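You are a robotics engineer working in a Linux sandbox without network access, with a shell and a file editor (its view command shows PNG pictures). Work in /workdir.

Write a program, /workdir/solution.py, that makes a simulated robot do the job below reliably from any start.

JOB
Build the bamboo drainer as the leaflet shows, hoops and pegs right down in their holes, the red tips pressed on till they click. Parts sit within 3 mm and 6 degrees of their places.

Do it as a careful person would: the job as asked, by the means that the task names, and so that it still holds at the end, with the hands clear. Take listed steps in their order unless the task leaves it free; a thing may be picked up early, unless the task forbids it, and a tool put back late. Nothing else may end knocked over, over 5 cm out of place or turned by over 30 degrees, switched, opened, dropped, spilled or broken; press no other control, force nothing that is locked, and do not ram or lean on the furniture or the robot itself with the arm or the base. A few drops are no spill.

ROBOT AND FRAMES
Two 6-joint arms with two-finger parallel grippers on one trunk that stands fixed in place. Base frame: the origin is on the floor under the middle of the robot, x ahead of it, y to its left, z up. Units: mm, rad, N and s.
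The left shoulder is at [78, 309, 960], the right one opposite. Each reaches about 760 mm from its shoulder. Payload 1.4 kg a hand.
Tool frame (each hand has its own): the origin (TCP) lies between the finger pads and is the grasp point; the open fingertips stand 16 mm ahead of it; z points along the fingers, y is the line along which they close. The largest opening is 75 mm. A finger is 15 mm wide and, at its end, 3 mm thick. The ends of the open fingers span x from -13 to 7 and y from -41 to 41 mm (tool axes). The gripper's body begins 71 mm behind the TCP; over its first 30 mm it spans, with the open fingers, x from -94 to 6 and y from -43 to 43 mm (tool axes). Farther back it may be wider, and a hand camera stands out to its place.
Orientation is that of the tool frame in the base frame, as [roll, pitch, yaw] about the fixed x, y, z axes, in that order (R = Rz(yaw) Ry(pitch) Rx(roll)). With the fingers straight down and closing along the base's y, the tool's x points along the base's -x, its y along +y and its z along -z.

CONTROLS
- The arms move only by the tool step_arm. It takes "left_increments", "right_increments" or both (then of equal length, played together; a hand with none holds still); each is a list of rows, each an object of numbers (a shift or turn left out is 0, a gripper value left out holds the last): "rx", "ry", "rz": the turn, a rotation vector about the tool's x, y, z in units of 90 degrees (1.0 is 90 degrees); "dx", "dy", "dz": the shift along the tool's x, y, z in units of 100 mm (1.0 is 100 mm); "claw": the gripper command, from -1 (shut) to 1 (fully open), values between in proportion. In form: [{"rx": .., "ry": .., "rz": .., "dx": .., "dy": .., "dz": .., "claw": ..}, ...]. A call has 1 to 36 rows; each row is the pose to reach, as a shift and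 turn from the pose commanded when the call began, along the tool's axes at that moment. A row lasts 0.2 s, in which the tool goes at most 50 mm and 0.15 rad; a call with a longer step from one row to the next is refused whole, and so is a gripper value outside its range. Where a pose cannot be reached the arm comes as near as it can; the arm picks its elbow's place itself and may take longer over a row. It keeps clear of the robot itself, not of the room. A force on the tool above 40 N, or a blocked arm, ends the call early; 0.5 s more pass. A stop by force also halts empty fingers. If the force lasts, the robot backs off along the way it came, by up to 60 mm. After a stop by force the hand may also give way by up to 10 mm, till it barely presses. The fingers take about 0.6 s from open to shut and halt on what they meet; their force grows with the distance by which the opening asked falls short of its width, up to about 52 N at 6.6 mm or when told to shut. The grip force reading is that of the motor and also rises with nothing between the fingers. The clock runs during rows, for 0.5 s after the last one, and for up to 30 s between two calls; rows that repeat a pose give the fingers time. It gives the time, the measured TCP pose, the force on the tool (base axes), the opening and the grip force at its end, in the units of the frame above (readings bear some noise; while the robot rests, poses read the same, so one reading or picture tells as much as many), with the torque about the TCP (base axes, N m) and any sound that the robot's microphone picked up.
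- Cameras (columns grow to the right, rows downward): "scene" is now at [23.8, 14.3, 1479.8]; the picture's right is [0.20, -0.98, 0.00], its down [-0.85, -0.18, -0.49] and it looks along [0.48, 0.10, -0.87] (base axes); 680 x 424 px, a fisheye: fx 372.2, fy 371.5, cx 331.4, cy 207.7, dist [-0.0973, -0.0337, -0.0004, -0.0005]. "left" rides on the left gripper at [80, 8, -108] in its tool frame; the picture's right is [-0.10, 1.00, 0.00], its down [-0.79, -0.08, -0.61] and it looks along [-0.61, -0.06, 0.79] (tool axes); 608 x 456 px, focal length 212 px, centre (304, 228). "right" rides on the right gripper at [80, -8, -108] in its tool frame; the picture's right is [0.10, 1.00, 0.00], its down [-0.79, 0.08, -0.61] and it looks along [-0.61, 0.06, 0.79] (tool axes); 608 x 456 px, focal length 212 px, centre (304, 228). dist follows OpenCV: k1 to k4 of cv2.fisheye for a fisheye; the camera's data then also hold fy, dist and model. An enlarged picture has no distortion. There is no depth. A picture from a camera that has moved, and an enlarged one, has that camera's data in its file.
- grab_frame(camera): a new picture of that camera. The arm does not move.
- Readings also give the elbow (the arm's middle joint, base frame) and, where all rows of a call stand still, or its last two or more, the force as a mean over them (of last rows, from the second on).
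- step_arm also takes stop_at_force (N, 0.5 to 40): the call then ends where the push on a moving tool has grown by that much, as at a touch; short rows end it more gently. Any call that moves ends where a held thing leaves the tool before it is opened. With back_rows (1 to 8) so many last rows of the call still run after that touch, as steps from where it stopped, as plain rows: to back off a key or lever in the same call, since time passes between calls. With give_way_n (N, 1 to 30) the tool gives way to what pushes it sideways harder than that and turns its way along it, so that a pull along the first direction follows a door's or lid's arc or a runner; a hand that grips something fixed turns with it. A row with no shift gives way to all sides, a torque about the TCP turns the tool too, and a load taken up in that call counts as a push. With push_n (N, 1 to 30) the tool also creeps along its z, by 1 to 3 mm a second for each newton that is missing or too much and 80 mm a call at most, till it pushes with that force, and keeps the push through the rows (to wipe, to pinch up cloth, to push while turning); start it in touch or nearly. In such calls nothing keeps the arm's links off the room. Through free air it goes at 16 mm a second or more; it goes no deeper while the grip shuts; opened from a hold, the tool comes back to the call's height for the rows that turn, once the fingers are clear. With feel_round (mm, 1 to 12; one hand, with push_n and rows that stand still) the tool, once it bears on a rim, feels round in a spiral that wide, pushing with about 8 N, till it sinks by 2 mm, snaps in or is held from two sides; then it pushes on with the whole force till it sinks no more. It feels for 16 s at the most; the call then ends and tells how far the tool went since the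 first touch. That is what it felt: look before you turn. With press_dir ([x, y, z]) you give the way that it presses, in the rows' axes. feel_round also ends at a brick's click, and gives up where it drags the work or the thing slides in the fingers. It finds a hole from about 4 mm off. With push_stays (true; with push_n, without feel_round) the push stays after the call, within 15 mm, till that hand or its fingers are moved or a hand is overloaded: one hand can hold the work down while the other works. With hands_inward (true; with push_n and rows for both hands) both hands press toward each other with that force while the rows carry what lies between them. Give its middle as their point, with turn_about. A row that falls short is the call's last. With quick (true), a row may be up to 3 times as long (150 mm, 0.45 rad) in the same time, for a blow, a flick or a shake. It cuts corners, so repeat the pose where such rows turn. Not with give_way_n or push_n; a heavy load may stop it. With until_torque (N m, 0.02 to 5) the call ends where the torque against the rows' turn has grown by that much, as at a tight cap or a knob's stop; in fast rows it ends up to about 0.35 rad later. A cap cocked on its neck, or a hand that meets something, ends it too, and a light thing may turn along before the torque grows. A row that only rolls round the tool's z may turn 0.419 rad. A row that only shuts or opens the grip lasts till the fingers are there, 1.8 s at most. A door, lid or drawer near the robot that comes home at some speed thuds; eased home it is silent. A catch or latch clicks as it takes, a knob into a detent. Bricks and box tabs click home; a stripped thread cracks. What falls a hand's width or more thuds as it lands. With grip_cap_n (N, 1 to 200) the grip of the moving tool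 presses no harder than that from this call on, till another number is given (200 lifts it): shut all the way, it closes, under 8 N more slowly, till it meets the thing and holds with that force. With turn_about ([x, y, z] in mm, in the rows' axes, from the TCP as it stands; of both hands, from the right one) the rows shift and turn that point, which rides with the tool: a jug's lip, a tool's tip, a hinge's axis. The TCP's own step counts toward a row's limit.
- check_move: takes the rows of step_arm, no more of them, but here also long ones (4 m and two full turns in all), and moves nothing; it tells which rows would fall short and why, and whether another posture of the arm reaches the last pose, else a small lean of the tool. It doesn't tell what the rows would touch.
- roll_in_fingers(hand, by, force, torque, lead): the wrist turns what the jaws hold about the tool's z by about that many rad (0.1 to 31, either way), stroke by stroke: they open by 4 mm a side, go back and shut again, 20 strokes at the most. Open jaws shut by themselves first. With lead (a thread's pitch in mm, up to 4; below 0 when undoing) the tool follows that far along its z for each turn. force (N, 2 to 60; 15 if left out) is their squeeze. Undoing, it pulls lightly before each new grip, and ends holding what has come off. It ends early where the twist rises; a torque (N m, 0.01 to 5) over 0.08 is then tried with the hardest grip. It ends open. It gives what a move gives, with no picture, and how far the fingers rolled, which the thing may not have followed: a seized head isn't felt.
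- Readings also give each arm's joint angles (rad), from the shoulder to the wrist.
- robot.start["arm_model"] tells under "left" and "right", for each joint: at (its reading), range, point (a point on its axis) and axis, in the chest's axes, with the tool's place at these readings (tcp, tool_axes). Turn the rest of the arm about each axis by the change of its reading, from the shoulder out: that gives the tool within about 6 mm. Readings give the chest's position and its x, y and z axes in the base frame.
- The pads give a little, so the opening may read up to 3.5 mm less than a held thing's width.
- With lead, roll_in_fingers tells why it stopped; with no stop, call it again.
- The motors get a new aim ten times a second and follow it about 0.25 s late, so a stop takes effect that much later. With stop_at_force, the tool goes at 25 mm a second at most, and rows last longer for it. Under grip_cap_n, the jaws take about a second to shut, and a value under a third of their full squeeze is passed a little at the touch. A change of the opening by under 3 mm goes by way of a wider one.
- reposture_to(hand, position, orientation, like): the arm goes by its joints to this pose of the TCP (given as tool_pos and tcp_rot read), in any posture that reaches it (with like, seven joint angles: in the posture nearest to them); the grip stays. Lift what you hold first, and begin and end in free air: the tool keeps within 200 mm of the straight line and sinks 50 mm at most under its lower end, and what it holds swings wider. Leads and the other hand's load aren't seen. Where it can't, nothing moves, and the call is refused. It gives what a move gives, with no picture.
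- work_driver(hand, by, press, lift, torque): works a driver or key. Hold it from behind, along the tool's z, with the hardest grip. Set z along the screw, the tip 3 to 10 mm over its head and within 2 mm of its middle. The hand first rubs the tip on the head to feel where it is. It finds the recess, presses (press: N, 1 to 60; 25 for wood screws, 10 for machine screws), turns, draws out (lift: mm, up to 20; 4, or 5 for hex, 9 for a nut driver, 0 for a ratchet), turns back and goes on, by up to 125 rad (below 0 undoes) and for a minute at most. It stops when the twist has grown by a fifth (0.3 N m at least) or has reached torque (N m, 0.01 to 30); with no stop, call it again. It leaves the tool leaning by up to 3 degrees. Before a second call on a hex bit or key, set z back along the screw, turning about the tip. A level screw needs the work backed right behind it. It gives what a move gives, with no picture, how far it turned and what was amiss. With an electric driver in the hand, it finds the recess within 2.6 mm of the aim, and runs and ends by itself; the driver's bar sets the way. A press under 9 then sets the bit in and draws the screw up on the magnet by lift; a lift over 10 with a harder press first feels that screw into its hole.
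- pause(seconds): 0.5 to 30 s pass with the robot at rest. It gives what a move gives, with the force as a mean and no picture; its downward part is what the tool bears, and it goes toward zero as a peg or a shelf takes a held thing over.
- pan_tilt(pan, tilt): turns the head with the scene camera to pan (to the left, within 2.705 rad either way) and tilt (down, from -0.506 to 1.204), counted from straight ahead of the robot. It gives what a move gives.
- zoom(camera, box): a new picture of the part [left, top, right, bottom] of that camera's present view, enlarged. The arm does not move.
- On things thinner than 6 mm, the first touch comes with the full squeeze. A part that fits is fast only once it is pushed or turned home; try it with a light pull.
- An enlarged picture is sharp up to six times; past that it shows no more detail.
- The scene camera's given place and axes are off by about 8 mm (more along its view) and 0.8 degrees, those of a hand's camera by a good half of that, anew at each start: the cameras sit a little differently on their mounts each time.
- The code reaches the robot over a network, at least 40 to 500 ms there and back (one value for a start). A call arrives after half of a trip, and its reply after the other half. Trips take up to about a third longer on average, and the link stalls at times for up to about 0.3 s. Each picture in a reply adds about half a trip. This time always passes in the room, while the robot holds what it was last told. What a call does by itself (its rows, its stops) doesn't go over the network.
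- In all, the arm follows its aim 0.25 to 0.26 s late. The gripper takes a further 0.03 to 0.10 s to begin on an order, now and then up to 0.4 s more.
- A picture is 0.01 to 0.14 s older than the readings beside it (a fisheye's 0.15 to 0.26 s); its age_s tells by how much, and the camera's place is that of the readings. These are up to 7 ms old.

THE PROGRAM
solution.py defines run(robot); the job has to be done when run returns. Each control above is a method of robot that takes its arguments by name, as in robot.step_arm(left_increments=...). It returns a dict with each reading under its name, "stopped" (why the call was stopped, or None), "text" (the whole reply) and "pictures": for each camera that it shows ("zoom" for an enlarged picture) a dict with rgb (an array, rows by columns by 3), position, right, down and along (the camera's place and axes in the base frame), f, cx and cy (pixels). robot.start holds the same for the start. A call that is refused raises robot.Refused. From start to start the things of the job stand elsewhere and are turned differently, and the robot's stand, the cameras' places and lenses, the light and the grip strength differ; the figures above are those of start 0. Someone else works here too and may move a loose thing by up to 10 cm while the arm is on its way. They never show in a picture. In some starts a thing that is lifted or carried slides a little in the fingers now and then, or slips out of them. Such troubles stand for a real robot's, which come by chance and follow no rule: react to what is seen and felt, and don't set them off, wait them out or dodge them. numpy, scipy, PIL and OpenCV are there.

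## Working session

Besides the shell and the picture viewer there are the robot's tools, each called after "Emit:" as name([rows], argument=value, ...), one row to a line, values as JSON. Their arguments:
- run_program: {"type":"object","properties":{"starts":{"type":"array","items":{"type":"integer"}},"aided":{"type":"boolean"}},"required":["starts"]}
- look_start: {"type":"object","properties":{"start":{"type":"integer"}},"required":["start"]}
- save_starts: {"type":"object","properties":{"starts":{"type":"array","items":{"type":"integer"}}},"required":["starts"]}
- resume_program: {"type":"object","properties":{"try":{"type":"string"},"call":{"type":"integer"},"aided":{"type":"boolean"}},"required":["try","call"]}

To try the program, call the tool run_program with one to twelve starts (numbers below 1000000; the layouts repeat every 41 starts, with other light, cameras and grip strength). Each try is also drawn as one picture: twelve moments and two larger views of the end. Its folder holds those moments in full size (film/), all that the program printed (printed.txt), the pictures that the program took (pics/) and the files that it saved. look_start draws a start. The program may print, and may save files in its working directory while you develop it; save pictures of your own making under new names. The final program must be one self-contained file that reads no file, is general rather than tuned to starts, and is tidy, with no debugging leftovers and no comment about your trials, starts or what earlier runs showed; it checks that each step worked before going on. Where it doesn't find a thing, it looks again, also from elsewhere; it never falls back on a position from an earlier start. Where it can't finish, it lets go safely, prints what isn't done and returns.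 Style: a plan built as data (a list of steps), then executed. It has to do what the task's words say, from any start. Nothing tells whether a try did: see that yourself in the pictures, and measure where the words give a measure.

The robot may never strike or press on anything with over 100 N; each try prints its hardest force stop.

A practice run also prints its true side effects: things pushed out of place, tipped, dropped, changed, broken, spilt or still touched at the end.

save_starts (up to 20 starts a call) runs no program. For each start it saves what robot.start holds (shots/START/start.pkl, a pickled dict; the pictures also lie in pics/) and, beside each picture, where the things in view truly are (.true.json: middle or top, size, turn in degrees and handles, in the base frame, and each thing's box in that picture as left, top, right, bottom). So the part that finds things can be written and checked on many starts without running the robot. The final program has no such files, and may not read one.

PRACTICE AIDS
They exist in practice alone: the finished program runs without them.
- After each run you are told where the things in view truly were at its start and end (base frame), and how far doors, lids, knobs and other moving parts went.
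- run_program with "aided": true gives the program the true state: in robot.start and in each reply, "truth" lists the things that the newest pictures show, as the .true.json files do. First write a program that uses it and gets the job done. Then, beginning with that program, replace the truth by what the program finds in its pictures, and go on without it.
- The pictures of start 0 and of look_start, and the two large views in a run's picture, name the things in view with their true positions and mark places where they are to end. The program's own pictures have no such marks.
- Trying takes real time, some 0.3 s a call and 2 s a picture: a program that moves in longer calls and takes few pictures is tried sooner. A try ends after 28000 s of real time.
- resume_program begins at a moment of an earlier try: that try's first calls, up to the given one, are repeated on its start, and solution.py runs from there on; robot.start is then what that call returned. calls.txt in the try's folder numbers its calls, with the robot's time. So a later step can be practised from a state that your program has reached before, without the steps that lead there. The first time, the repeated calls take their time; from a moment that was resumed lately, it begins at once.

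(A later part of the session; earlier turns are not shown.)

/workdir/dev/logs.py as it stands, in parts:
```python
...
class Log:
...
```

```bash
cd /workdir && cat dev/solids.py dev/vision.py
```

```text
# ---------------------------------------------------------------- solids

def span(low, high, start, pace):
    """The stretch of t over which start + t * pace lies between low and high."""
    pace = np.where(np.abs(pace) < 1e-9, 1e-9, pace)
    a, b = (low - start) / pace, (high - start) / pace
    return np.minimum(a, b), np.maximum(a, b)


def spaced(length, step):
    count = max(1, int(round(length / step)))
    return (np.arange(count) + 0.5) / count


class Rod:
    """A round rod or tube from a to b; rims names the ends ('a', 'b') that show an edge.
    At a bend, the rims show only where they are part of the outline."""
    swells = np.array([1.0, 1.0, 0.0])

    def __init__(self, a, b, radius, bore=0.0, rims='', radius_b=None, bend=False):
        a, b = np.asarray(a, float), np.asarray(b, float)
        z = unit(b - a)
        x = unit(np.cross([0.3, 0.9, 0.1], z))
        self.T = frame(np.array([x, np.cross(z, x), z]).T, a)
        self.length, self.bore, self.rims, self.bend = np.linalg.norm(b - a), bore, rims, bend
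        self.radii = (radius, radius if radius_b is None else radius_b)
        self.middle, self.reach = (a + b) / 2, np.hypot(self.length / 2, max(self.radii))

    def distance(self, p):
        out = np.hypot(p[..., 0], p[..., 1])
        out = np.maximum(out - max(self.radii), self.bore - out if self.bore else -np.inf)
        along = np.abs(p[..., 2] - self.length / 2) - self.length / 2
        return np.hypot(np.maximum(out, 0), np.maximum(along, 0)) + np.minimum(np.maximum(out, along), 0)

    def balls(self):
        """Balls (x, y, z, radius) that stand in for it."""
        radius = max(self.radii)
        if self.bore:
            angle, z = np.meshgrid(2 * np.pi * spaced(2 * np.pi * radius, 8), np.linspace(0, self.length, 6))
            return np.stack([radius * np.cos(angle), radius * np.sin(angle), z, 0 * z + 1], -1).reshape(-1, 4)
        inset = min(0.6 * radius, self.length / 2)
        z = np.linspace(inset, self.length - inset, 1 + int(np.ceil((self.length - 2 * inset) / max(radius, 6))))
        return np.c_[0 * z, 0 * z, z, 0 * z + radius]

    def hides(self, eye, p, skin):
        d = p - eye

        def within(radius):
            a, b = (d[:, :2] ** 2).sum(1) + 1e-12, d[:, :2] @ eye[:2]
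            root = np.sqrt(np.maximum(b * b - a * (eye[:2] @ eye[:2] - radius ** 2), 0))
            return (-b - root) / a, (-b + root) / a

        first, last = span(skin, self.length - skin, eye[2], d[:, 2])
        enter, leave = within(min(self.radii) - skin)
        first, last = np.maximum(np.maximum(first, enter), 0), np.minimum(np.minimum(last, leave), 1)
        if not self.bore:
            return first < last
        enter, leave = within(self.bore + skin)
        return (first < last) & ((first < enter) | (last > leave))

    def edges(self, eye, step):
        """Points and tangents of its outline and rims as seen from the eye."""
        points, tangents = [], []
        t = spaced(self.length, step)
        radius = self.radii[0] + t * (self.radii[1] - self.radii[0])
        slope = (self.radii[1] - self.radii[0]) / self.length
        away = np.hypot(eye[0], eye[1])
        for side in (-1, 1):
            cosine = np.clip((self.radii[0] + slope * eye[2]) / max(away, 1e-6), -1, 1)
            if abs(cosine) < 0.95 and self.length > 0.1:
                angle = np.arctan2(eye[1], eye[0]) + side * np.arccos(cosine)
                out = np.array([np.cos(angle), np.sin(angle), 0.0])
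                points.append(radius[:, None] * out + np.outer(t * self.length, UP))
                tangents.append(np.tile(unit(UP + slope * out), (len(t), 1)))
        for end in self.rims:
            for r in filter(None, (self.radii[end == 'b'], self.bore)):
                angle = 2 * np.pi * spaced(max(2 * np.pi * r, 12 * step), step)
                if self.bend and abs(unit(eye)[2]) < 0.978:
                    continue
                c, s = np.cos(angle), np.sin(angle)
                points.append(np.c_[r * c, r * s, np.full_like(c, self.length * (end == 'b'))])
                tangents.append(np.c_[-s, c, 0 * c])
        return np.vstack(points + [np.zeros((0, 3))]), np.vstack(tangents + [np.zeros((0, 3))])


class Block:
    """The convex hull of some corners; lines are the pairs of points between which it shows edges."""
    swells = np.zeros(3)

    def __init__(self, corners, lines=()):
        self.corners = corners = np.asarray(corners, float)
        self.T = np.eye(4)
        self.faces = np.unique(ConvexHull(corners).equations.round(6), axis=0)
        self.lines = np.asarray(lines, float)
        self.middle = (corners.min(0) + corners.max(0)) / 2
        self.reach = np.linalg.norm(corners - self.middle, axis=1).max()

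    def distance(self, p):
        return (p @ self.faces[:, :3].T + self.faces[:, 3]).max(-1)

    def balls(self):
        points = np.vstack([self.corners, self.edges(None, 8.0)[0]])
        return np.c_[points, np.zeros(len(points))]

    def hides(self, eye, p, skin):
        first, last = span(-1e7, -skin, self.faces[:, :3] @ eye + self.faces[:, 3], (p - eye) @ self.faces[:, :3].T)
        return np.maximum(first.max(1), 0) < np.minimum(last.min(1), 1)

    def edges(self, eye, step):
        points, tangents = [np.zeros((0, 3))], [np.zeros((0, 3))]
        for a, b in self.lines:
            t = spaced(np.linalg.norm(b - a), step)
            points.append(a + np.outer(t, b - a))
            tangents.append(np.tile(unit(b - a), (len(t), 1)))
        return np.vstack(points), np.vstack(tangents)


def box(xs, ys, zs, shown='top'):
    """A box; shown is 'top' for the edges of its top face, 'all' or None."""
    corners = np.array([[x, y, z] for x in xs for y in ys for z in zs], float)
    lines = [(a, b) for i, a in enumerate(corners) for b in corners[:i] if (a != b).sum() == 1
             and (shown == 'all' or shown == 'top' and a[2] == b[2] == zs[1])]
    return Block(corners, lines)


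def placed(solids, T):
    """The solids of a frame T, in the frame that T is given in."""
    solids = [copy(solid) for solid in solids]
    for solid in solids:
        solid.T, solid.middle = T @ solid.T, carry(T, solid.middle)
    return solids


class Body:
    """Solids that keep together, at a pose."""

    def __init__(self, solids, T):
        self.solids, self.T = solids, T

    def at(self, T):
        return Body(self.solids, T)

    def balls(self):
        found = [(self.T @ solid.T, solid.balls()) for solid in self.solids]
        return np.vstack([np.c_[carry(T, balls[:, :3]), balls[:, 3]] for T, balls in found])

    def edges(self, eye, step):
        """Edge points as seen from the eye, their tangents, and the way they go if the body is thicker."""
        found = []
        for solid in self.solids:
            T = self.T @ solid.T
            p, t = solid.edges(carry(inv(T), eye), step)
            found.append([carry(T, p), t @ T[:3, :3].T, unit(p * solid.swells) @ T[:3, :3].T])
        return [np.vstack(each) for each in zip(*found)]


def hidden(bodies, eye, points, skin=0.15):
    """Which points the bodies hide from the eye."""
    out = np.zeros(len(points), bool)
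    rays = unit(points - eye)
    for body in bodies:
        for solid in body.solids:
            middle = carry(body.T, solid.middle) - eye
            near = np.flatnonzero(~out & (middle @ middle - np.maximum(rays @ middle, 0) ** 2 < solid.reach ** 2))
            if len(near):
                back = inv(body.T @ solid.T)
                out[near] = solid.hides(carry(back, eye), carry(back, points[near]), skin)
    return out


def clearance(solids, poses, balls, enough=20.0):
    """For each pose of the solids, their least distance to the balls, up to enough."""
    points = carry(inv(poses), balls[:, :3])
    best = np.full(points.shape[:2], enough)
    for solid in solids:
        near = ((points - solid.middle) ** 2).sum(-1) < (solid.reach + enough + balls[:, 3]) ** 2
        distance = solid.distance(carry(inv(solid.T), points[near])) - balls[np.nonzero(near)[1], 3]
        best[near] = np.minimum(best[near], distance)
    return best.min(1)


def lowest(solids, poses):
    """For each pose of the solids, the height of their lowest point."""
    balls = Body(solids, np.eye(4)).balls()
    return (carry(poses, balls[:, :3])[..., 2] - balls[:, 3]).min(-1)


# ---------------------------------------------------------------- pictures

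FAINT_EDGE = 0.015     # change of brightness per pixel, as a share, that counts as half an edge
EDGE_SAMPLES = 40      # how many edge points count as independent
MOST_ZOOM = 5.5


class View:
    """An enlarged picture and the pose of the camera that took it."""

    def __init__(self, picture, T):
        self.rgb, self.T = picture['rgb'], T
        self.f, self.centre = picture['f'], np.array([picture['cx'], picture['cy']])
        self.size = np.array(self.rgb.shape[1::-1])
        r, g, b = cv2.split(cv2.GaussianBlur(self.rgb.astype(np.float32), (0, 0), 0.7))
        self.tones = np.dstack([(r + g + b) / 3, r - g, g - b])

    def project(self, points, T=None):
        c = carry(inv(self.T if T is None else T), points)
        return c[..., :2] / np.maximum(c[..., 2:], 1e-3) * self.f + self.centre

    def on_level(self, pixels, z):
        """Where the pixels' rays meet the level z."""
        rays = np.c_[(pixels - self.centre) / self.f, np.ones(len(pixels))] @ self.T[:3, :3].T
        return self.T[:3, 3] + rays * (z - self.T[2, 3]) / np.minimum(rays[:, 2:], -1e-6)

    def inside(self, pixels, border=0):
        return ((pixels > border) & (pixels < self.size - border)).all(-1)

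    def outline(self, body, others=(), apart=7.0):
        """The body's edge points that show in the picture: points, pixels, picture normals, swelling."""
        eye = self.T[:3, 3]
        points, tangents, swelling = body.edges(eye, apart * np.linalg.norm(body.T[:3, 3] - eye) / self.f)
        pixels = self.project(points)
        keep = self.inside(pixels, 5) & (np.abs((unit(points - eye) * tangents).sum(1)) < 0.985)
        keep[keep] = ~hidden([body, *others], eye, points[keep])
        points, pixels = points[keep], pixels[keep]
        along = unit(self.project(points + 0.05 * tangents[keep]) - pixels)
        return points, pixels, along[:, ::-1] * [1, -1], swelling[keep]

    def covered(self, bodies):
        """A mask of the pixels that the bodies' rods take up."""
        mask = np.zeros(self.rgb.shape[:2], np.uint8)
        for body in bodies:
            for solid in body.solids:
                pixels = self.project(Body([solid], body.T).edges(self.T[:3, 3], 3.0)[0])
                if solid.reach < 100 and len(pixels):
                    cv2.fillConvexPoly(mask, cv2.convexHull(pixels.astype(np.int32)), 1)
        return cv2.dilate(mask, np.ones((5, 5), np.uint8)) > 0

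    def crossings(self, pixels, normals, reach):
        """The edges that cross each normal within reach: offsets (px) and weights, n by k."""
        offsets = np.arange(-reach - 3, reach + 4, dtype=np.float32)
        line = pixels[:, None] + offsets[:, None] * normals[:, None] - 0.5
        tones = 0.0
        for aside in (-3.0, -1.5, 0.0, 1.5, 3.0):
            spot = (line + aside * normals[:, None, ::-1] * [1, -1]).astype(np.float32)
            tones = tones + cv2.remap(self.tones, spot, None, cv2.INTER_LINEAR, borderMode=cv2.BORDER_REPLICATE) / 5
        slope = np.linalg.norm(tones[:, 2:] - tones[:, :-2], axis=2) / 2
        before, here, after = slope[:, :-2], slope[:, 1:-1], slope[:, 2:]
        peak = (here > before) & (here >= after)
        weight = peak * here ** 2 / (here ** 2 + (FAINT_EDGE * (tones[:, 2:-2, 0] + 12.0)) ** 2)
        place = offsets[2:-2] + 0.5 * (after - before) / np.maximum(2 * here - before - after, 1e-9) * peak
        best = np.argsort(-weight, axis=1)[:, :2 + reach // 4]
        return np.take_along_axis(place, best, 1), np.take_along_axis(weight, best, 1)

    def leverage(self, points, normals, pivot):
        """How far each edge point moves along its normal (px) for a nudge about the pivot."""
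        c = carry(inv(self.T), points)
        pull = np.c_[normals, -(normals * c[:, :2]).sum(1) / c[:, 2]] * self.f / c[:, 2:] @ self.T[:3, :3].T
        return np.c_[pull, np.cross(points - pivot, pull)]


def told_pose(picture):
    u, _, v = np.linalg.svd(np.array([picture['right'], picture['down'], picture['along']]).T)
    return frame(u @ v, picture['position'])


def enlarged(robot, camera, pixels, whole, shape):
    """A picture of the part of the camera's view that holds the pixels; shape is its size at no zoom."""
    whole, shape = np.array(whole, float), np.array(shape, float)
    low, high = np.clip(pixels.min(0), 0, whole), np.clip(pixels.max(0), 0, whole)
    size = shape * np.clip(((high - low) / shape).max(), 1 / MOST_ZOOM, (whole / shape).min())
    corner = np.clip((low + high - size) / 2, 0, whole - size)
    return robot.zoom(camera=camera, box=[int(round(v)) for v in (*corner, *(corner + size))])['pictures']['zoom']


def doubt(shift, turn):
    """The likely nudges of a pose, as columns: so many mm along and degrees about its axes."""
    return np.diag(np.r_[np.broadcast_to(shift, 3), np.radians(np.broadcast_to(turn, 3))])


def joined(*doubts):
    u, s, _ = np.linalg.svd(np.hstack(doubts))
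    return u * s


Fit = namedtuple('Fit', 'T support count spread')


def align(view, body, others, likely, pivot=(0, 0, 0), tries=150, swell=0.08):
    """The pose near the body's at which its edges lie best on those in the picture.

    likely: the likely nudges about the pivot, both in the body's frame; others may hide it; its rods may
    look thicker or thinner by swell.  Gives the pose, the share of edge points that lie on an edge, their
    number, and the nudges that are still likely."""
    axes = np.kron(np.eye(2), body.T[:3, :3])
    centre = frame(None, carry(body.T, pivot))
    state, chance = np.zeros(7), np.random.default_rng(0)

    def posed():
        return nudged(centre, axes @ likely @ state[:6]) @ inv(centre) @ body.T

    for play, count in ((1e3, tries), (3.0, tries // 2), (1e-3, 0), (1e-3, 0)):
        points, pixels, normals, swelling = view.outline(body.at(posed()), others)
        if len(points) < 8:
            return Fit(body.T, 0.0, len(points), likely)
        J = view.leverage(points, normals, carry(posed(), pivot))
        J = np.c_[J @ axes @ likely, swell * (J[:, :3] * swelling).sum(1)]
        scatter = np.linalg.cholesky(np.linalg.inv(J.T @ J / (len(J) * play ** 2) + np.eye(7)))
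        typical = np.percentile(np.linalg.norm(J @ scatter, axis=1), 80)
        offsets, weights = view.crossings(pixels + state[6] * J[:, 6:] * normals, normals,
                                          int(np.clip(3 * typical + 4, 4, 70)))
        steps = np.vstack([np.zeros(7), 1.2 * chance.normal(size=(count, 7)) @ scatter.T])
        worth = min(1.0, EDGE_SAMPLES / len(J))
        for width in np.geomspace(max(typical / 3, 1.5), 1.2, 8):
            merit = weights * np.exp(-0.5 * ((offsets - (steps @ J.T)[..., None]) / width) ** 2)
            targets, merit = offsets[np.arange(len(J)), merit.argmax(2)], merit.max(2)
            rating = worth * merit.sum(1) - 0.25 * ((state + steps) ** 2).sum(1)
            firmness = 2 * worth * merit / width ** 2
            H = (firmness[:, None] * J.T) @ J + np.eye(7)
            steps = np.linalg.solve(H, ((firmness * targets) @ J - state)[..., None])[..., 0]
            best = np.argsort(-rating)[:max(1, int(len(steps) * 0.7))]
            steps = steps[best]
        state = state + steps[0]
    spread = likely @ np.linalg.cholesky(np.linalg.inv(H[best[0]])[:6, :6])
    return Fit(posed(), merit[best[0]].mean(), len(J), spread)


def dark_spots(view):
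    """The middles and areas (px) of small dark spots on bright wood."""
    red = view.rgb[:, :, 0].astype(np.float32)
    ground = cv2.morphologyEx(red, cv2.MORPH_CLOSE, np.ones((51, 51), np.uint8))
    count, labels, stats, _ = cv2.connectedComponentsWithStats((red < 0.6 * ground).astype(np.uint8))
    spots = []
    for i, (x, y, w, h, area) in enumerate(stats):
        if area < 8 or max(w, h) > 50 or min(x, y) < 5 or x + w > view.size[0] - 5 or y + h > view.size[1] - 5:
            continue
        patch = np.s_[y - 5:y + h + 5, x - 5:x + w + 5]
        away = cv2.distanceTransform((labels[patch] != i).astype(np.uint8), cv2.DIST_L2, 3)
        wood = view.rgb[patch][(away > 2.5) & (away <= 5)].astype(float)
        r, g, b = np.median(wood, 0)
        if r > 1.15 * b and g > 0.55 * r and wood[:, 0].std() < 0.1 * r and red[patch][away == 0].min() < 0.7 * r:
            share = np.clip((1 - red[patch] / r) * 2 - 0.3, 0, 1) * (away <= 2.5)
            rows, columns = np.indices(share.shape)
            spots.append([(columns * share).sum() / share.sum() + x - 4.5,
                          (rows * share).sum() / share.sum() + y - 4.5, share.sum()])
    return np.array(spots).reshape(-1, 3)
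```

```bash
cd /workdir && cat dev/tr.sh dev/ov.py dev/sum.py dev/err.py dev/logs.py; dev/tr.sh 022_start4 740 830 XXX | cut -c1-190; python3 dev/ov.py 022_start4 /tmp/a.png 3 500 203 204 205 206r 206 220
```

```text
#!/bin/bash
# tr.sh RUN from to : trace without fits
awk -v a=$2 -v b=$3 '$1>=a && $1<=b' /workdir/runs/$1/trace.txt | grep -v "${4:-fit pic}" | cut -c1-120
# overlay: ov.py RUN out.png cols width pic...
import sys; sys.path.insert(0,'dev')
from logs import Log; from mont import mont; import cv2, numpy as np, glob
L=Log(glob.glob('runs/'+sys.argv[1]+'*')[0]); ims=[]
for n in sys.argv[5:]:
    raw=n.endswith('r'); n=int(n.rstrip('r')); im=L.pic(n)['rgb'].copy(); k=0
    for x in L.notes:
        if x[1]=='fit' and x[2]==n and not raw:
            for p in x[3]: cv2.circle(im,(int((p[0]-.5)*8),int((p[1]-.5)*8)),8,[(0,255,0),(0,255,255),(0,80,255),(255,0,255)][k%4],-1,cv2.LINE_AA,3)
            k+=1
    cv2.putText(im,str(n),(5,30),0,.8,(255,255,0),2); ims.append(im)
mont(ims,sys.argv[2],int(sys.argv[3]),int(sys.argv[4]) or None,False)
import sys,re,glob
for d in sorted(glob.glob('/workdir/runs/'+sys.argv[1]+'*')):
    out=[]; L=open(d+'/trace.txt').read().split('\n')
    for l in L:
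        if 'TAKE' in l: out.append('\n  '+l.split()[0]+' '+l.split('TAKE')[1].split('[')[0].strip()+':')
        elif ' enter' in l: out.append('e'+l.split('lean')[1].split()[0])
        elif 'SEEN' in l:
            v=re.findall(r'-?\d+\.\d',l); out.append('(%s|%s,%s)'%(v[2],v[3],v[4]) if v else '(None)')
        elif '!!' in l: out.append(l.split()[0]+l.split('!!')[1][:150])
        elif 'retreat' in l and 'Trouble' in l: out.append(l.split()[0]+' T:'+l.split('Trouble:')[1])
    txt=' '.join(out)
    if len(sys.argv)>2: txt='\n'.join(x for x in txt.split('\n') if re.search(r" T:|None|\['|e\d+ .*e\d+ .*e\d+",x.replace("['heard: snap'] None","")))
    print(d.split('/')[-1],txt)
    if any('Traceback' in l for l in L): print('   ',' / '.join(x.strip() for x in L[-6:]))
import sys,re,glob,collections
rows=collections.defaultdict(list)
for d in sorted(glob.glob('/workdir/runs/'+sys.argv[1]+'*')):
    k=None
    for l in open(d+'/trace.txt'):
        if 'TAKE' in l: k=l.split('TAKE')[1].split('[')[0].strip(); n=0; err=None
        elif ' enter' in l: n+=1; lean=l.split('lean')[1].split()[0]
        elif 'ERR' in l and n==1 and err is None: err=l.split('ERR')[1].strip(); rows[k].append(cur:=[d[-2:].strip('t'),lean,err.replace('tilt true ','t').replace(' mine ','/'),1])
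        if ' enter' in l and err is not None: cur[3]=n
for k,v in rows.items(): print(k,'; '.join('s%s L%s %s x%d'%tuple(r) for r in v))
import pickle, glob, json, os, numpy as np, cv2
class Log:
    def __init__(s, d):
        s.d=d; L=pickle.load(open(d+'/log.pkl','rb')); s.log=L['log']; s.notes=L['notes']
        s.files=[f for f in sorted(glob.glob(d+'/pics/*.png'),key=lambda f:int(os.path.basename(f).split('_')[0])) if not os.path.basename(f).startswith('000')]
        s.meta={p['n']:(i,c,p) for i,(n,kw,r) in enumerate(s.log) for c,p in r.get('pictures',{}).items() if 'n' in p}
    def pic(s,n):
        p=dict(s.meta[n][2]); p['rgb']=np.ascontiguousarray(cv2.imread(s.files[n])[:,:,::-1]); return p
740   settle True [-0.7 -0.4 -1.4][0.0 0.2 0.2]
741   wriggle [-0.5 2.3 4.2][0.5 -0.1 0.0] F [-2 -0 1]
742   bear 0.0 [1.3 3.0 3.9][0.8 -0.3 0.0] F [-5 -7 2]
743   bear 3.0 [-0.5 2.1 2.8][0.5 0.1 0.1] F [-3 -5 5]
744   bear 3.0 [0.1 1.8 3.0][0.4 -0.2 -0.1] F [-1 -2 5]
745   bear 6.0 [-0.3 1.2 2.2][0.2 0.2 -0.0] F [1 2 9]
746   bear 9.0 [1.0 1.2 0.5][0.2 -0.1 -0.1] F [-2 -3 10]
747   bear 9.0 [0.6 1.9 1.1][0.2 -0.2 -0.1] F [3 4 12]
748   bear 12.0 [0.1 0.1 -0.2][0.2 0.0 -0.1] F [1 2 14]
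749   bear 12.0 [-0.2 0.4 -0.4][0.2 -0.0 -0.1] F [1 2 15]
750   bear 15.0 [-0.2 -0.7 -1.9][-0.2 0.0 -0.2] F [0 -0 16]
751   bear 15.0 [-0.8 -0.7 -1.9][-0.2 0.0 -0.1] F [-1 -1 17]
752   bear 0.0 [3.9 3.3 4.5][0.9 -1.0 0.2] F [-2 -3 2]
753   go [3.0 0.9 15.5][0.3 -0.7 0.0] F [-1 -1 -3]
753  enter lean 27 [3.0 0.9 15.5][0.3 -0.7 0.0]
755   settle True [-0.3 -0.5 0.2][-0.1 -0.0 0.0]
756    fit pic 205 solids 3 sup 0.91 n 57 moved [-0.0 -0.0 0.1][-0.1 0.0 -0.0]
756    fit pic 205 solids 3 sup 0.91 n 58 moved [-0.1 -0.1 0.1][-0.4 0.1 0.0]
756    fit pic 205 solids 5 sup 0.77 n 60 moved [0.5 -0.2 0.9][0.2 -0.2 -0.0]
756   look [-1.7 -1.0 14.1][-0.5 0.2 0.1] ERR [2.6 0.0 -2.2] tilt true 1 mine 1
760   settle False [-0.8 -0.3 -0.2][0.3 0.1 -0.1]
761   wriggle [2.2 3.5 2.8][0.3 -0.6 0.1] F [1 2 0]
762   bear 0.0 [3.0 4.3 2.4][0.6 -0.7 0.0] F [4 5 3]
763   bear 3.0 [1.4 3.1 0.2][0.5 -0.6 0.1] F [6 6 7]
764   bear 3.0 [1.0 0.8 -0.4][0.3 -0.3 0.1] F [1 1 4]
765   bear 6.0 [0.6 -0.2 -1.8][0.0 -0.1 0.1] F [2 2 8]
766   bear 6.0 [0.4 0.6 -2.4][0.1 -0.2 0.1] F [2 1 8]
767   bear 9.0 [-0.6 -0.2 -4.0][-0.0 0.1 0.1] F [1 1 9]
768   bear 9.0 [-0.4 -0.2 -4.2][-0.0 0.1 0.1] F [-1 -1 10]
769   !! ['heard: snap'] None
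769   bear 12.0 [-1.7 -1.7 -8.6][-0.5 0.5 0.0] F [1 1 13]
770   bear 0.0 [1.9 2.6 -4.0][0.5 -0.7 0.1] F [5 5 4]
773   settle False [2.1 1.1 0.6][0.5 -0.6 0.1]
774   opening 35.5 grip 0.1
776    fit pic 206 solids 5 sup 0.41 n 20 moved [0.8 -1.3 -1.3][-0.0 0.0 0.0]
776    fit pic 206 solids 3 sup 0.19 n 106 moved [0.1 -0.0 -1.9][0.8 1.1 0.0]
776  SEEN red tip None
776  retreat <run_path>.Trouble: the red tip is not seen in its place
784 TAKE red tip [384 -223 756] lean 25
786    fit pic 213 solids 3 sup 0.96 n 50 moved [-2.2 0.4 -1.1][-0.1 0.3 0.0]
788    fit pic 214 solids 3 sup 0.97 n 81 moved [0.0 -0.1 -1.7][0.1 0.1 -0.0]
790    fit pic 215 solids 3 sup 0.96 n 105 moved [-0.6 0.7 -0.4][-0.1 0.1 -0.0]
790   settle True [0.6 -0.4 0.2][0.2 -0.2 0.1]
793   settle True [0.4 0.2 -0.8][-0.5 -0.1 0.1]
794   opening 16.5 grip 51.7
797    fit pic 216 solids 3 sup 0.96 n 62 moved [0.0 0.6 -0.1][0.6 0.3 -0.0]
797    fit pic 216 solids 3 sup 0.96 n 62 moved [0.0 0.6 -0.1][0.6 0.3 -0.1]
797 FIT (71.65, -47.85, 69.0)
799    fit pic 217 solids 3 sup 0.92 n 24 moved [0.0 0.0 -0.1][-0.0 0.0 -0.0]
799    fit pic 217 solids 3 sup 0.93 n 24 moved [0.4 0.6 -0.5][-0.1 0.5 -0.1]
799    fit pic 217 solids 97 sup 0.68 n 611 moved [1.1 3.7 -0.3][0.2 -0.5 -0.0]
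799   look  ERR [1.1 -1.2 -0.5] tilt true 1 mine 1
801    fit pic 218 solids 3 sup 0.94 n 31 moved [-0.1 -0.1 0.1][-0.1 0.0 -0.0]
801    fit pic 218 solids 3 sup 0.95 n 31 moved [-0.4 -0.6 0.4][-0.3 -0.1 0.1]
801    fit pic 218 solids 97 sup 0.63 n 512 moved [-0.9 -0.8 0.6][-0.2 0.0 -0.1]
801   look  ERR [1.0 -1.1 -1.1] tilt true 0 mine 0
803    fit pic 219 solids 3 sup 0.97 n 28 moved [-0.0 -0.0 -0.0][0.1 -0.0 0.0]
803    fit pic 219 solids 3 sup 0.98 n 28 moved [-0.1 -0.2 0.1][0.4 -0.2 -0.0]
803    fit pic 219 solids 97 sup 0.60 n 515 moved [-0.9 -1.2 0.8][-0.1 0.1 0.1]
803   look  ERR [1.0 -0.8 -1.4] tilt true 1 mine 1
803  enter lean 25 [1.0 1.3 19.0][-0.2 -0.2 -0.2]
807   settle True [-0.3 0.1 1.5][0.1 -0.0 -0.1]
808    fit pic 220 solids 3 sup 0.89 n 55 moved [-0.1 -0.1 0.1][0.0 -0.1 0.0]
808    fit pic 220 solids 3 sup 0.89 n 55 moved [-0.2 -0.3 0.2][0.1 -0.1 0.0]
808    fit pic 220 solids 5 sup 0.37 n 60 moved [-2.7 -0.5 -2.2][-0.3 -0.6 -0.0]
808  retreat <run_path>.Trouble: the hand does not see the short peg where it was
809   go [1.3 0.8 104.4][2.2 -2.0 -0.1] F [0 0 1]
815 FIT (71.65, -47.85, 69.0)
817    fit pic 226 solids 3 sup 0.96 n 26 moved [0.0 0.1 -0.1][0.1 -0.0 0.0]
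817    fit pic 226 solids 3 sup 0.97 n 25 moved [0.6 1.0 -0.7][0.0 -0.2 0.0]
817    fit pic 226 solids 97 sup 0.68 n 613 moved [0.2 3.3 -1.0][0.2 -0.4 0.1]
817   look [-0.5 -6.3 89.8][0.2 -0.2 -0.5] ERR [0.9 -1.1 -0.5] tilt true 1 mine 1
818   go [-0.9 -1.1 54.6][-0.8 0.8 -0.1] F [3 4 1]
819    fit pic 227 solids 3 sup 0.95 n 31 moved [0.0 0.0 -0.0][0.0 -0.0 0.0]
819    fit pic 227 solids 3 sup 0.95 n 31 moved [0.1 0.1 -0.1][0.0 -0.2 0.0]
819    fit pic 227 solids 97 sup 0.64 n 529 moved [-0.5 -0.1 1.6][-0.2 0.0 -0.1]
819   look [-1.1 -1.4 53.0][-0.6 0.7 0.0] ERR [1.2 -1.4 -0.4] tilt true 1 mine 1
820   go [-0.8 1.3 20.2][0.2 0.0 0.1] F [-2 -2 -2]
821    fit pic 228 solids 3 sup 0.96 n 28 moved [-0.0 -0.0 -0.0][0.1 -0.0 0.0]
821    fit pic 228 solids 3 sup 0.96 n 28 moved [-0.1 -0.3 0.1][0.5 -0.2 -0.0]
821    fit pic 228 solids 97 sup 0.61 n 516 moved [-0.8 -1.6 0.4][-0.1 0.1 -0.0]
821   look [-0.7 2.6 20.3][0.3 -0.2 0.2] ERR [1.2 -0.6 -1.1] tilt true 1 mine 1
821  enter lean 25 [-0.7 2.6 20.3][0.3 -0.2 0.2]
825   settle True [0.3 0.1 1.3][-0.1 -0.5 -0.2]
826    fit pic 229 solids 3 sup 0.89 n 55 moved [-0.0 -0.0 0.1][0.0 -0.0 0.0]
826    fit pic 229 solids 3 sup 0.92 n 55 moved [-0.1 -0.2 0.2][0.1 -0.1 0.0]
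826    fit pic 229 solids 5 sup 0.36 n 61 moved [-0.6 -1.6 -1.5][0.1 0.2 0.0]
826  retreat <run_path>.Trouble: the hand does not see the short peg where it was
827   go [1.8 -1.8 93.9][1.0 -1.8 -0.4] F [-2 -1 -2]
828 Traceback (most recent call last):
```

View /tmp/a.png

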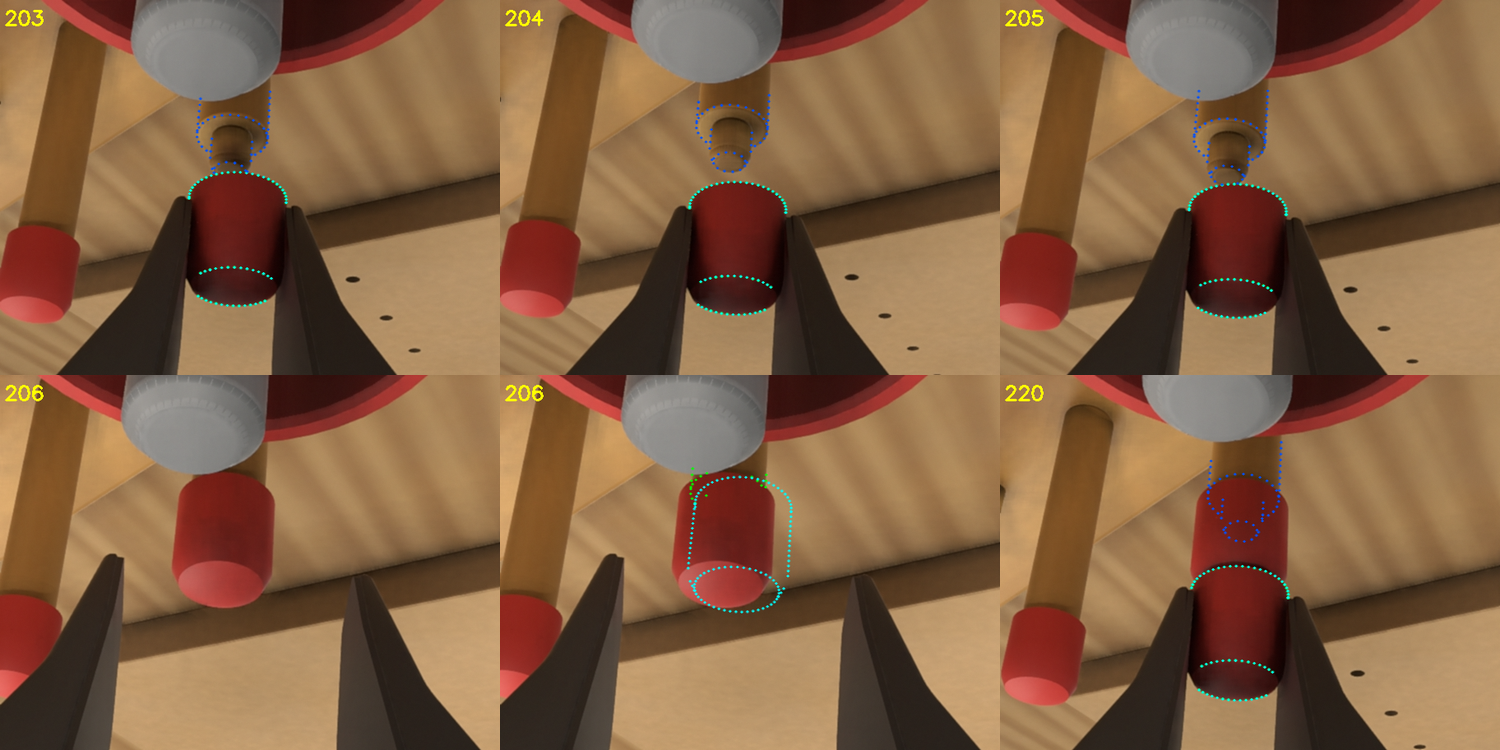

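```bash
cd /workdir && ls runs/022_start4 | head -20; python3 - <<'E'
import glob,re,collections,numpy as np
rows=collections.defaultdict(list)
for d in sorted(glob.glob('runs/02[0-2]*')):
    last=''
    for l in open(d+'/trace.txt'):
        if 'opening' in l: last='rel' if float(l.split('grip')[1])<5 else 'held'
        if 'SEEN' in l:
            k=l.split('SEEN')[1].split('[')[0].replace('None','').strip(); v=re.findall(r'-?\d+\.\d',l)
            rows[k,last].append(float(v[2]) if v else np.nan)
for k,v in rows.items(): print(k,len(v),np.round(np.nanpercentile(v,[0,10,50,90,100]),1),np.isnan(v).sum())
E
grep -n "left the tool" runs/022_start6/trace.txt | head -3; dev/tr.sh 022_start6 $(grep "left the tool" runs/022_start6/trace.txt | head -1 | awk '{print $1-4, $1+12}')
```

```text
calls.txt
film
film.png
log.pkl
pics
printed.txt
solution.py
trace.txt
('tall hoop', 'held') 29 [-1.3 -1.  -0.4  1.8  4.9] 0
('tall hoop', 'rel') 26 [-2.6 -2.2 -0.6  0.   0.2] 0
('low hoop', 'held') 28 [-0.9 -0.5  0.1  1.   1.7] 0
('low hoop', 'rel') 26 [-2.2 -0.8  0.2  0.5  0.6] 0
('cup', 'held') 11 [-0.3 -0.1  0.2  0.6  1.8] 0
('cup', 'rel') 10 [-0.5 -0.4  0.1  0.2  0.4] 0
('divider', 'held') 10 [-0.2 -0.2  0.1  0.5  0.9] 0
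('divider', 'rel') 10 [0.1 0.2 0.4 0.5 0.7] 0
('long peg', 'held') 20 [-2.3 -1.5 -1.  -0.4  0. ] 0
('long peg', 'rel') 20 [-2.2 -1.3 -0.2  0.1  0.5] 0
('short peg', 'held') 20 [-2.7 -2.3 -0.6  0.5  0.5] 0
('short peg', 'rel') 20 [-1.7 -1.4 -0.8  0.2  0.2] 0
('red tip', 'rel') 25 [-4.9 -1.6 -0.2  0.7  1.1] 1
219:258   !! ['stopped in row 10 (left hand): the held thing left the tool; the commanded pose is now the measured one'] stopped in row 10 (left hand): the held thing left the tool; the commanded pose is now the measured one
220:258  retreat 10 (left hand): the held thing left the tool; the commanded pose is now the measured one
255   settle True [0.8 0.2 -0.1][0.1 -0.1 0.1]
256   opening 57.3 grip 16.2
258   !! ['stopped in row 10 (left hand): the held thing left the tool; the commanded pose is now the measured one'] sto
258  retreat 10 (left hand): the held thing left the tool; the commanded pose is now the measured one
259   opening 74.6 grip 0.1
267 TAKE cup [554 464 763] lean 25
```

```bash
cd /workdir && python3 - <<'E'
import sys; sys.path.insert(0,'dev')
from logs import Log
L=Log('runs/022_start6')
for i in range(255,262):
    n,kw,r=L.log[i]
    c=[t for t in r.get('truth',[]) if 'cup' in t['name']]
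    print(i,n,len(kw.get('left_increments',[])),r.get('time'),r.get('left_tool_pos'),r.get('left_opening'),r.get('left_grasp_force'),r.get('heard'),[(t['centre'],t['tilt']) for t in c])
print(L.log[258][2]['text'][:600])
print(L.log[0][2]['truth'][:3])
E
tail -5 runs/022_start6/printed.txt
```

```text
255 step_arm 4 417.9 [567.3, 454.8, 832.5] 57.3 16.2 None [([560.0, 459.0, 805.0], 0), ([580.0, 349.0, 815.0], 0), ([572.0, -222.0, 810.0], 0), ([559.0, -291.0, 810.0], 0), ([508.0, -210.0, 790.0], 0), ([495.0, -279.0, 790.0], 0)]
256 step_arm 10 420.6 [562.8, 453.9, 856.9] 57.3 16.8 None [([555.0, 457.0, 829.0], 1), ([580.0, 349.0, 815.0], 0), ([572.0, -222.0, 810.0], 0), ([559.0, -291.0, 810.0], 0), ([508.0, -210.0, 790.0], 0), ([495.0, -279.0, 790.0], 0)]
257 step_arm 11 423.1 [562.4, 452.3, 972.6] 36.5 0.1 None [([553.0, 465.0, 805.0], 0), ([580.0, 349.0, 815.0], 0), ([572.0, -222.0, 810.0], 0), ([559.0, -291.0, 810.0], 0), ([508.0, -210.0, 790.0], 0), ([495.0, -279.0, 790.0], 0)]
258 step_arm 4 424.9 [562.1, 452.3, 968.5] 74.6 0.1 None [([553.0, 465.0, 805.0], 0), ([580.0, 349.0, 815.0], 0), ([572.0, -222.0, 810.0], 0), ([559.0, -291.0, 810.0], 0), ([508.0, -210.0, 790.0], 0), ([495.0, -279.0, 790.0], 0)]
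259 step_arm 6 426.8 [551.5, 447.5, 990.3] 74.6 0.0 None [([553.0, 465.0, 805.0], 0), ([580.0, 349.0, 815.0], 0), ([572.0, -222.0, 810.0], 0), ([559.0, -291.0, 810.0], 0), ([508.0, -210.0, 790.0], 0), ([495.0, -279.0, 790.0], 0)]
260 step_arm 17 431.0 [235.2, 480.9, 1147.0] 74.6 0.1 None [([553.0, 465.0, 805.0], 0), ([580.0, 349.0, 815.0], 0), ([572.0, -222.0, 810.0], 0), ([559.0, -291.0, 810.0], 0), ([508.0, -210.0, 790.0], 0), ([495.0, -279.0, 790.0], 0)]
261 zoom 0 None None None None None [([553.0, 465.0, 805.0], 0), ([580.0, 349.0, 815.0], 0), ([572.0, -222.0, 810.0], 0), ([559.0, -291.0, 810.0], 0), ([508.0, -210.0, 790.0], 0), ([495.0, -279.0, 790.0], 0)]
time: 424.9
left_tool_pos: [562.1, 452.3, 968.5]
left_tcp_rot: [-3.112, 0.449, -2.675]
left_force: [-0.6, -0.7, -1.4]
left_mean force: [-2.31, -0.54, -0.85]
left_ft_torque: [0.01, -0.03, -0.04]
left_opening: 74.6
left_grasp_force: 0.1
left_joint angles: [-0.293, 0.845, 0.0, 0.689, 1.161, 1.616, 0.155]
left_elbow: [267.1, 366.9, 1134.3]
right_tool_pos: [235.1, -481.7, 1150.0]
right_tcp_rot: [3.135, 0.621, 2.339]
right_force: [-0.2, 1.1, -0.3]
right_mean force: [-0.32, 0.05, -0.59]
right_ft_torque: [-0.02, 0.0, 0.01]
right_opening: 75.1
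right_grasp_force: 0.2
right_joint angles: [-0.81, -0.267, 
[{'name': 'drainer base', 'centre': [453.0, 76.0, 758.0], 'size': [330.0, 170.0, 37.0], 'yaw': -124.0, 'tilt': 0, 'foot_top_z': [740.0, 777.0]}, {'name': 'tall plate hoop', 'centre': [413.0, 413.0, 801.0], 'size': [6.0, 98.0, 116.0], 'yaw': -87.0, 'tilt': 0, 'foot_top_z': [743.0, 859.0]}, {'name': 'tall plate hoop', 'centre': [419.0, 325.0, 801.0], 'size': [6.0, 98.0, 116.0], 'yaw': -87.0, 'tilt': 0, 'foot_top_z': [743.0, 859.0]}]
Step 4: the left arm was stopped: stopped in row 10 (left hand): the held thing left the tool; the commanded pose is now the measured one.
```

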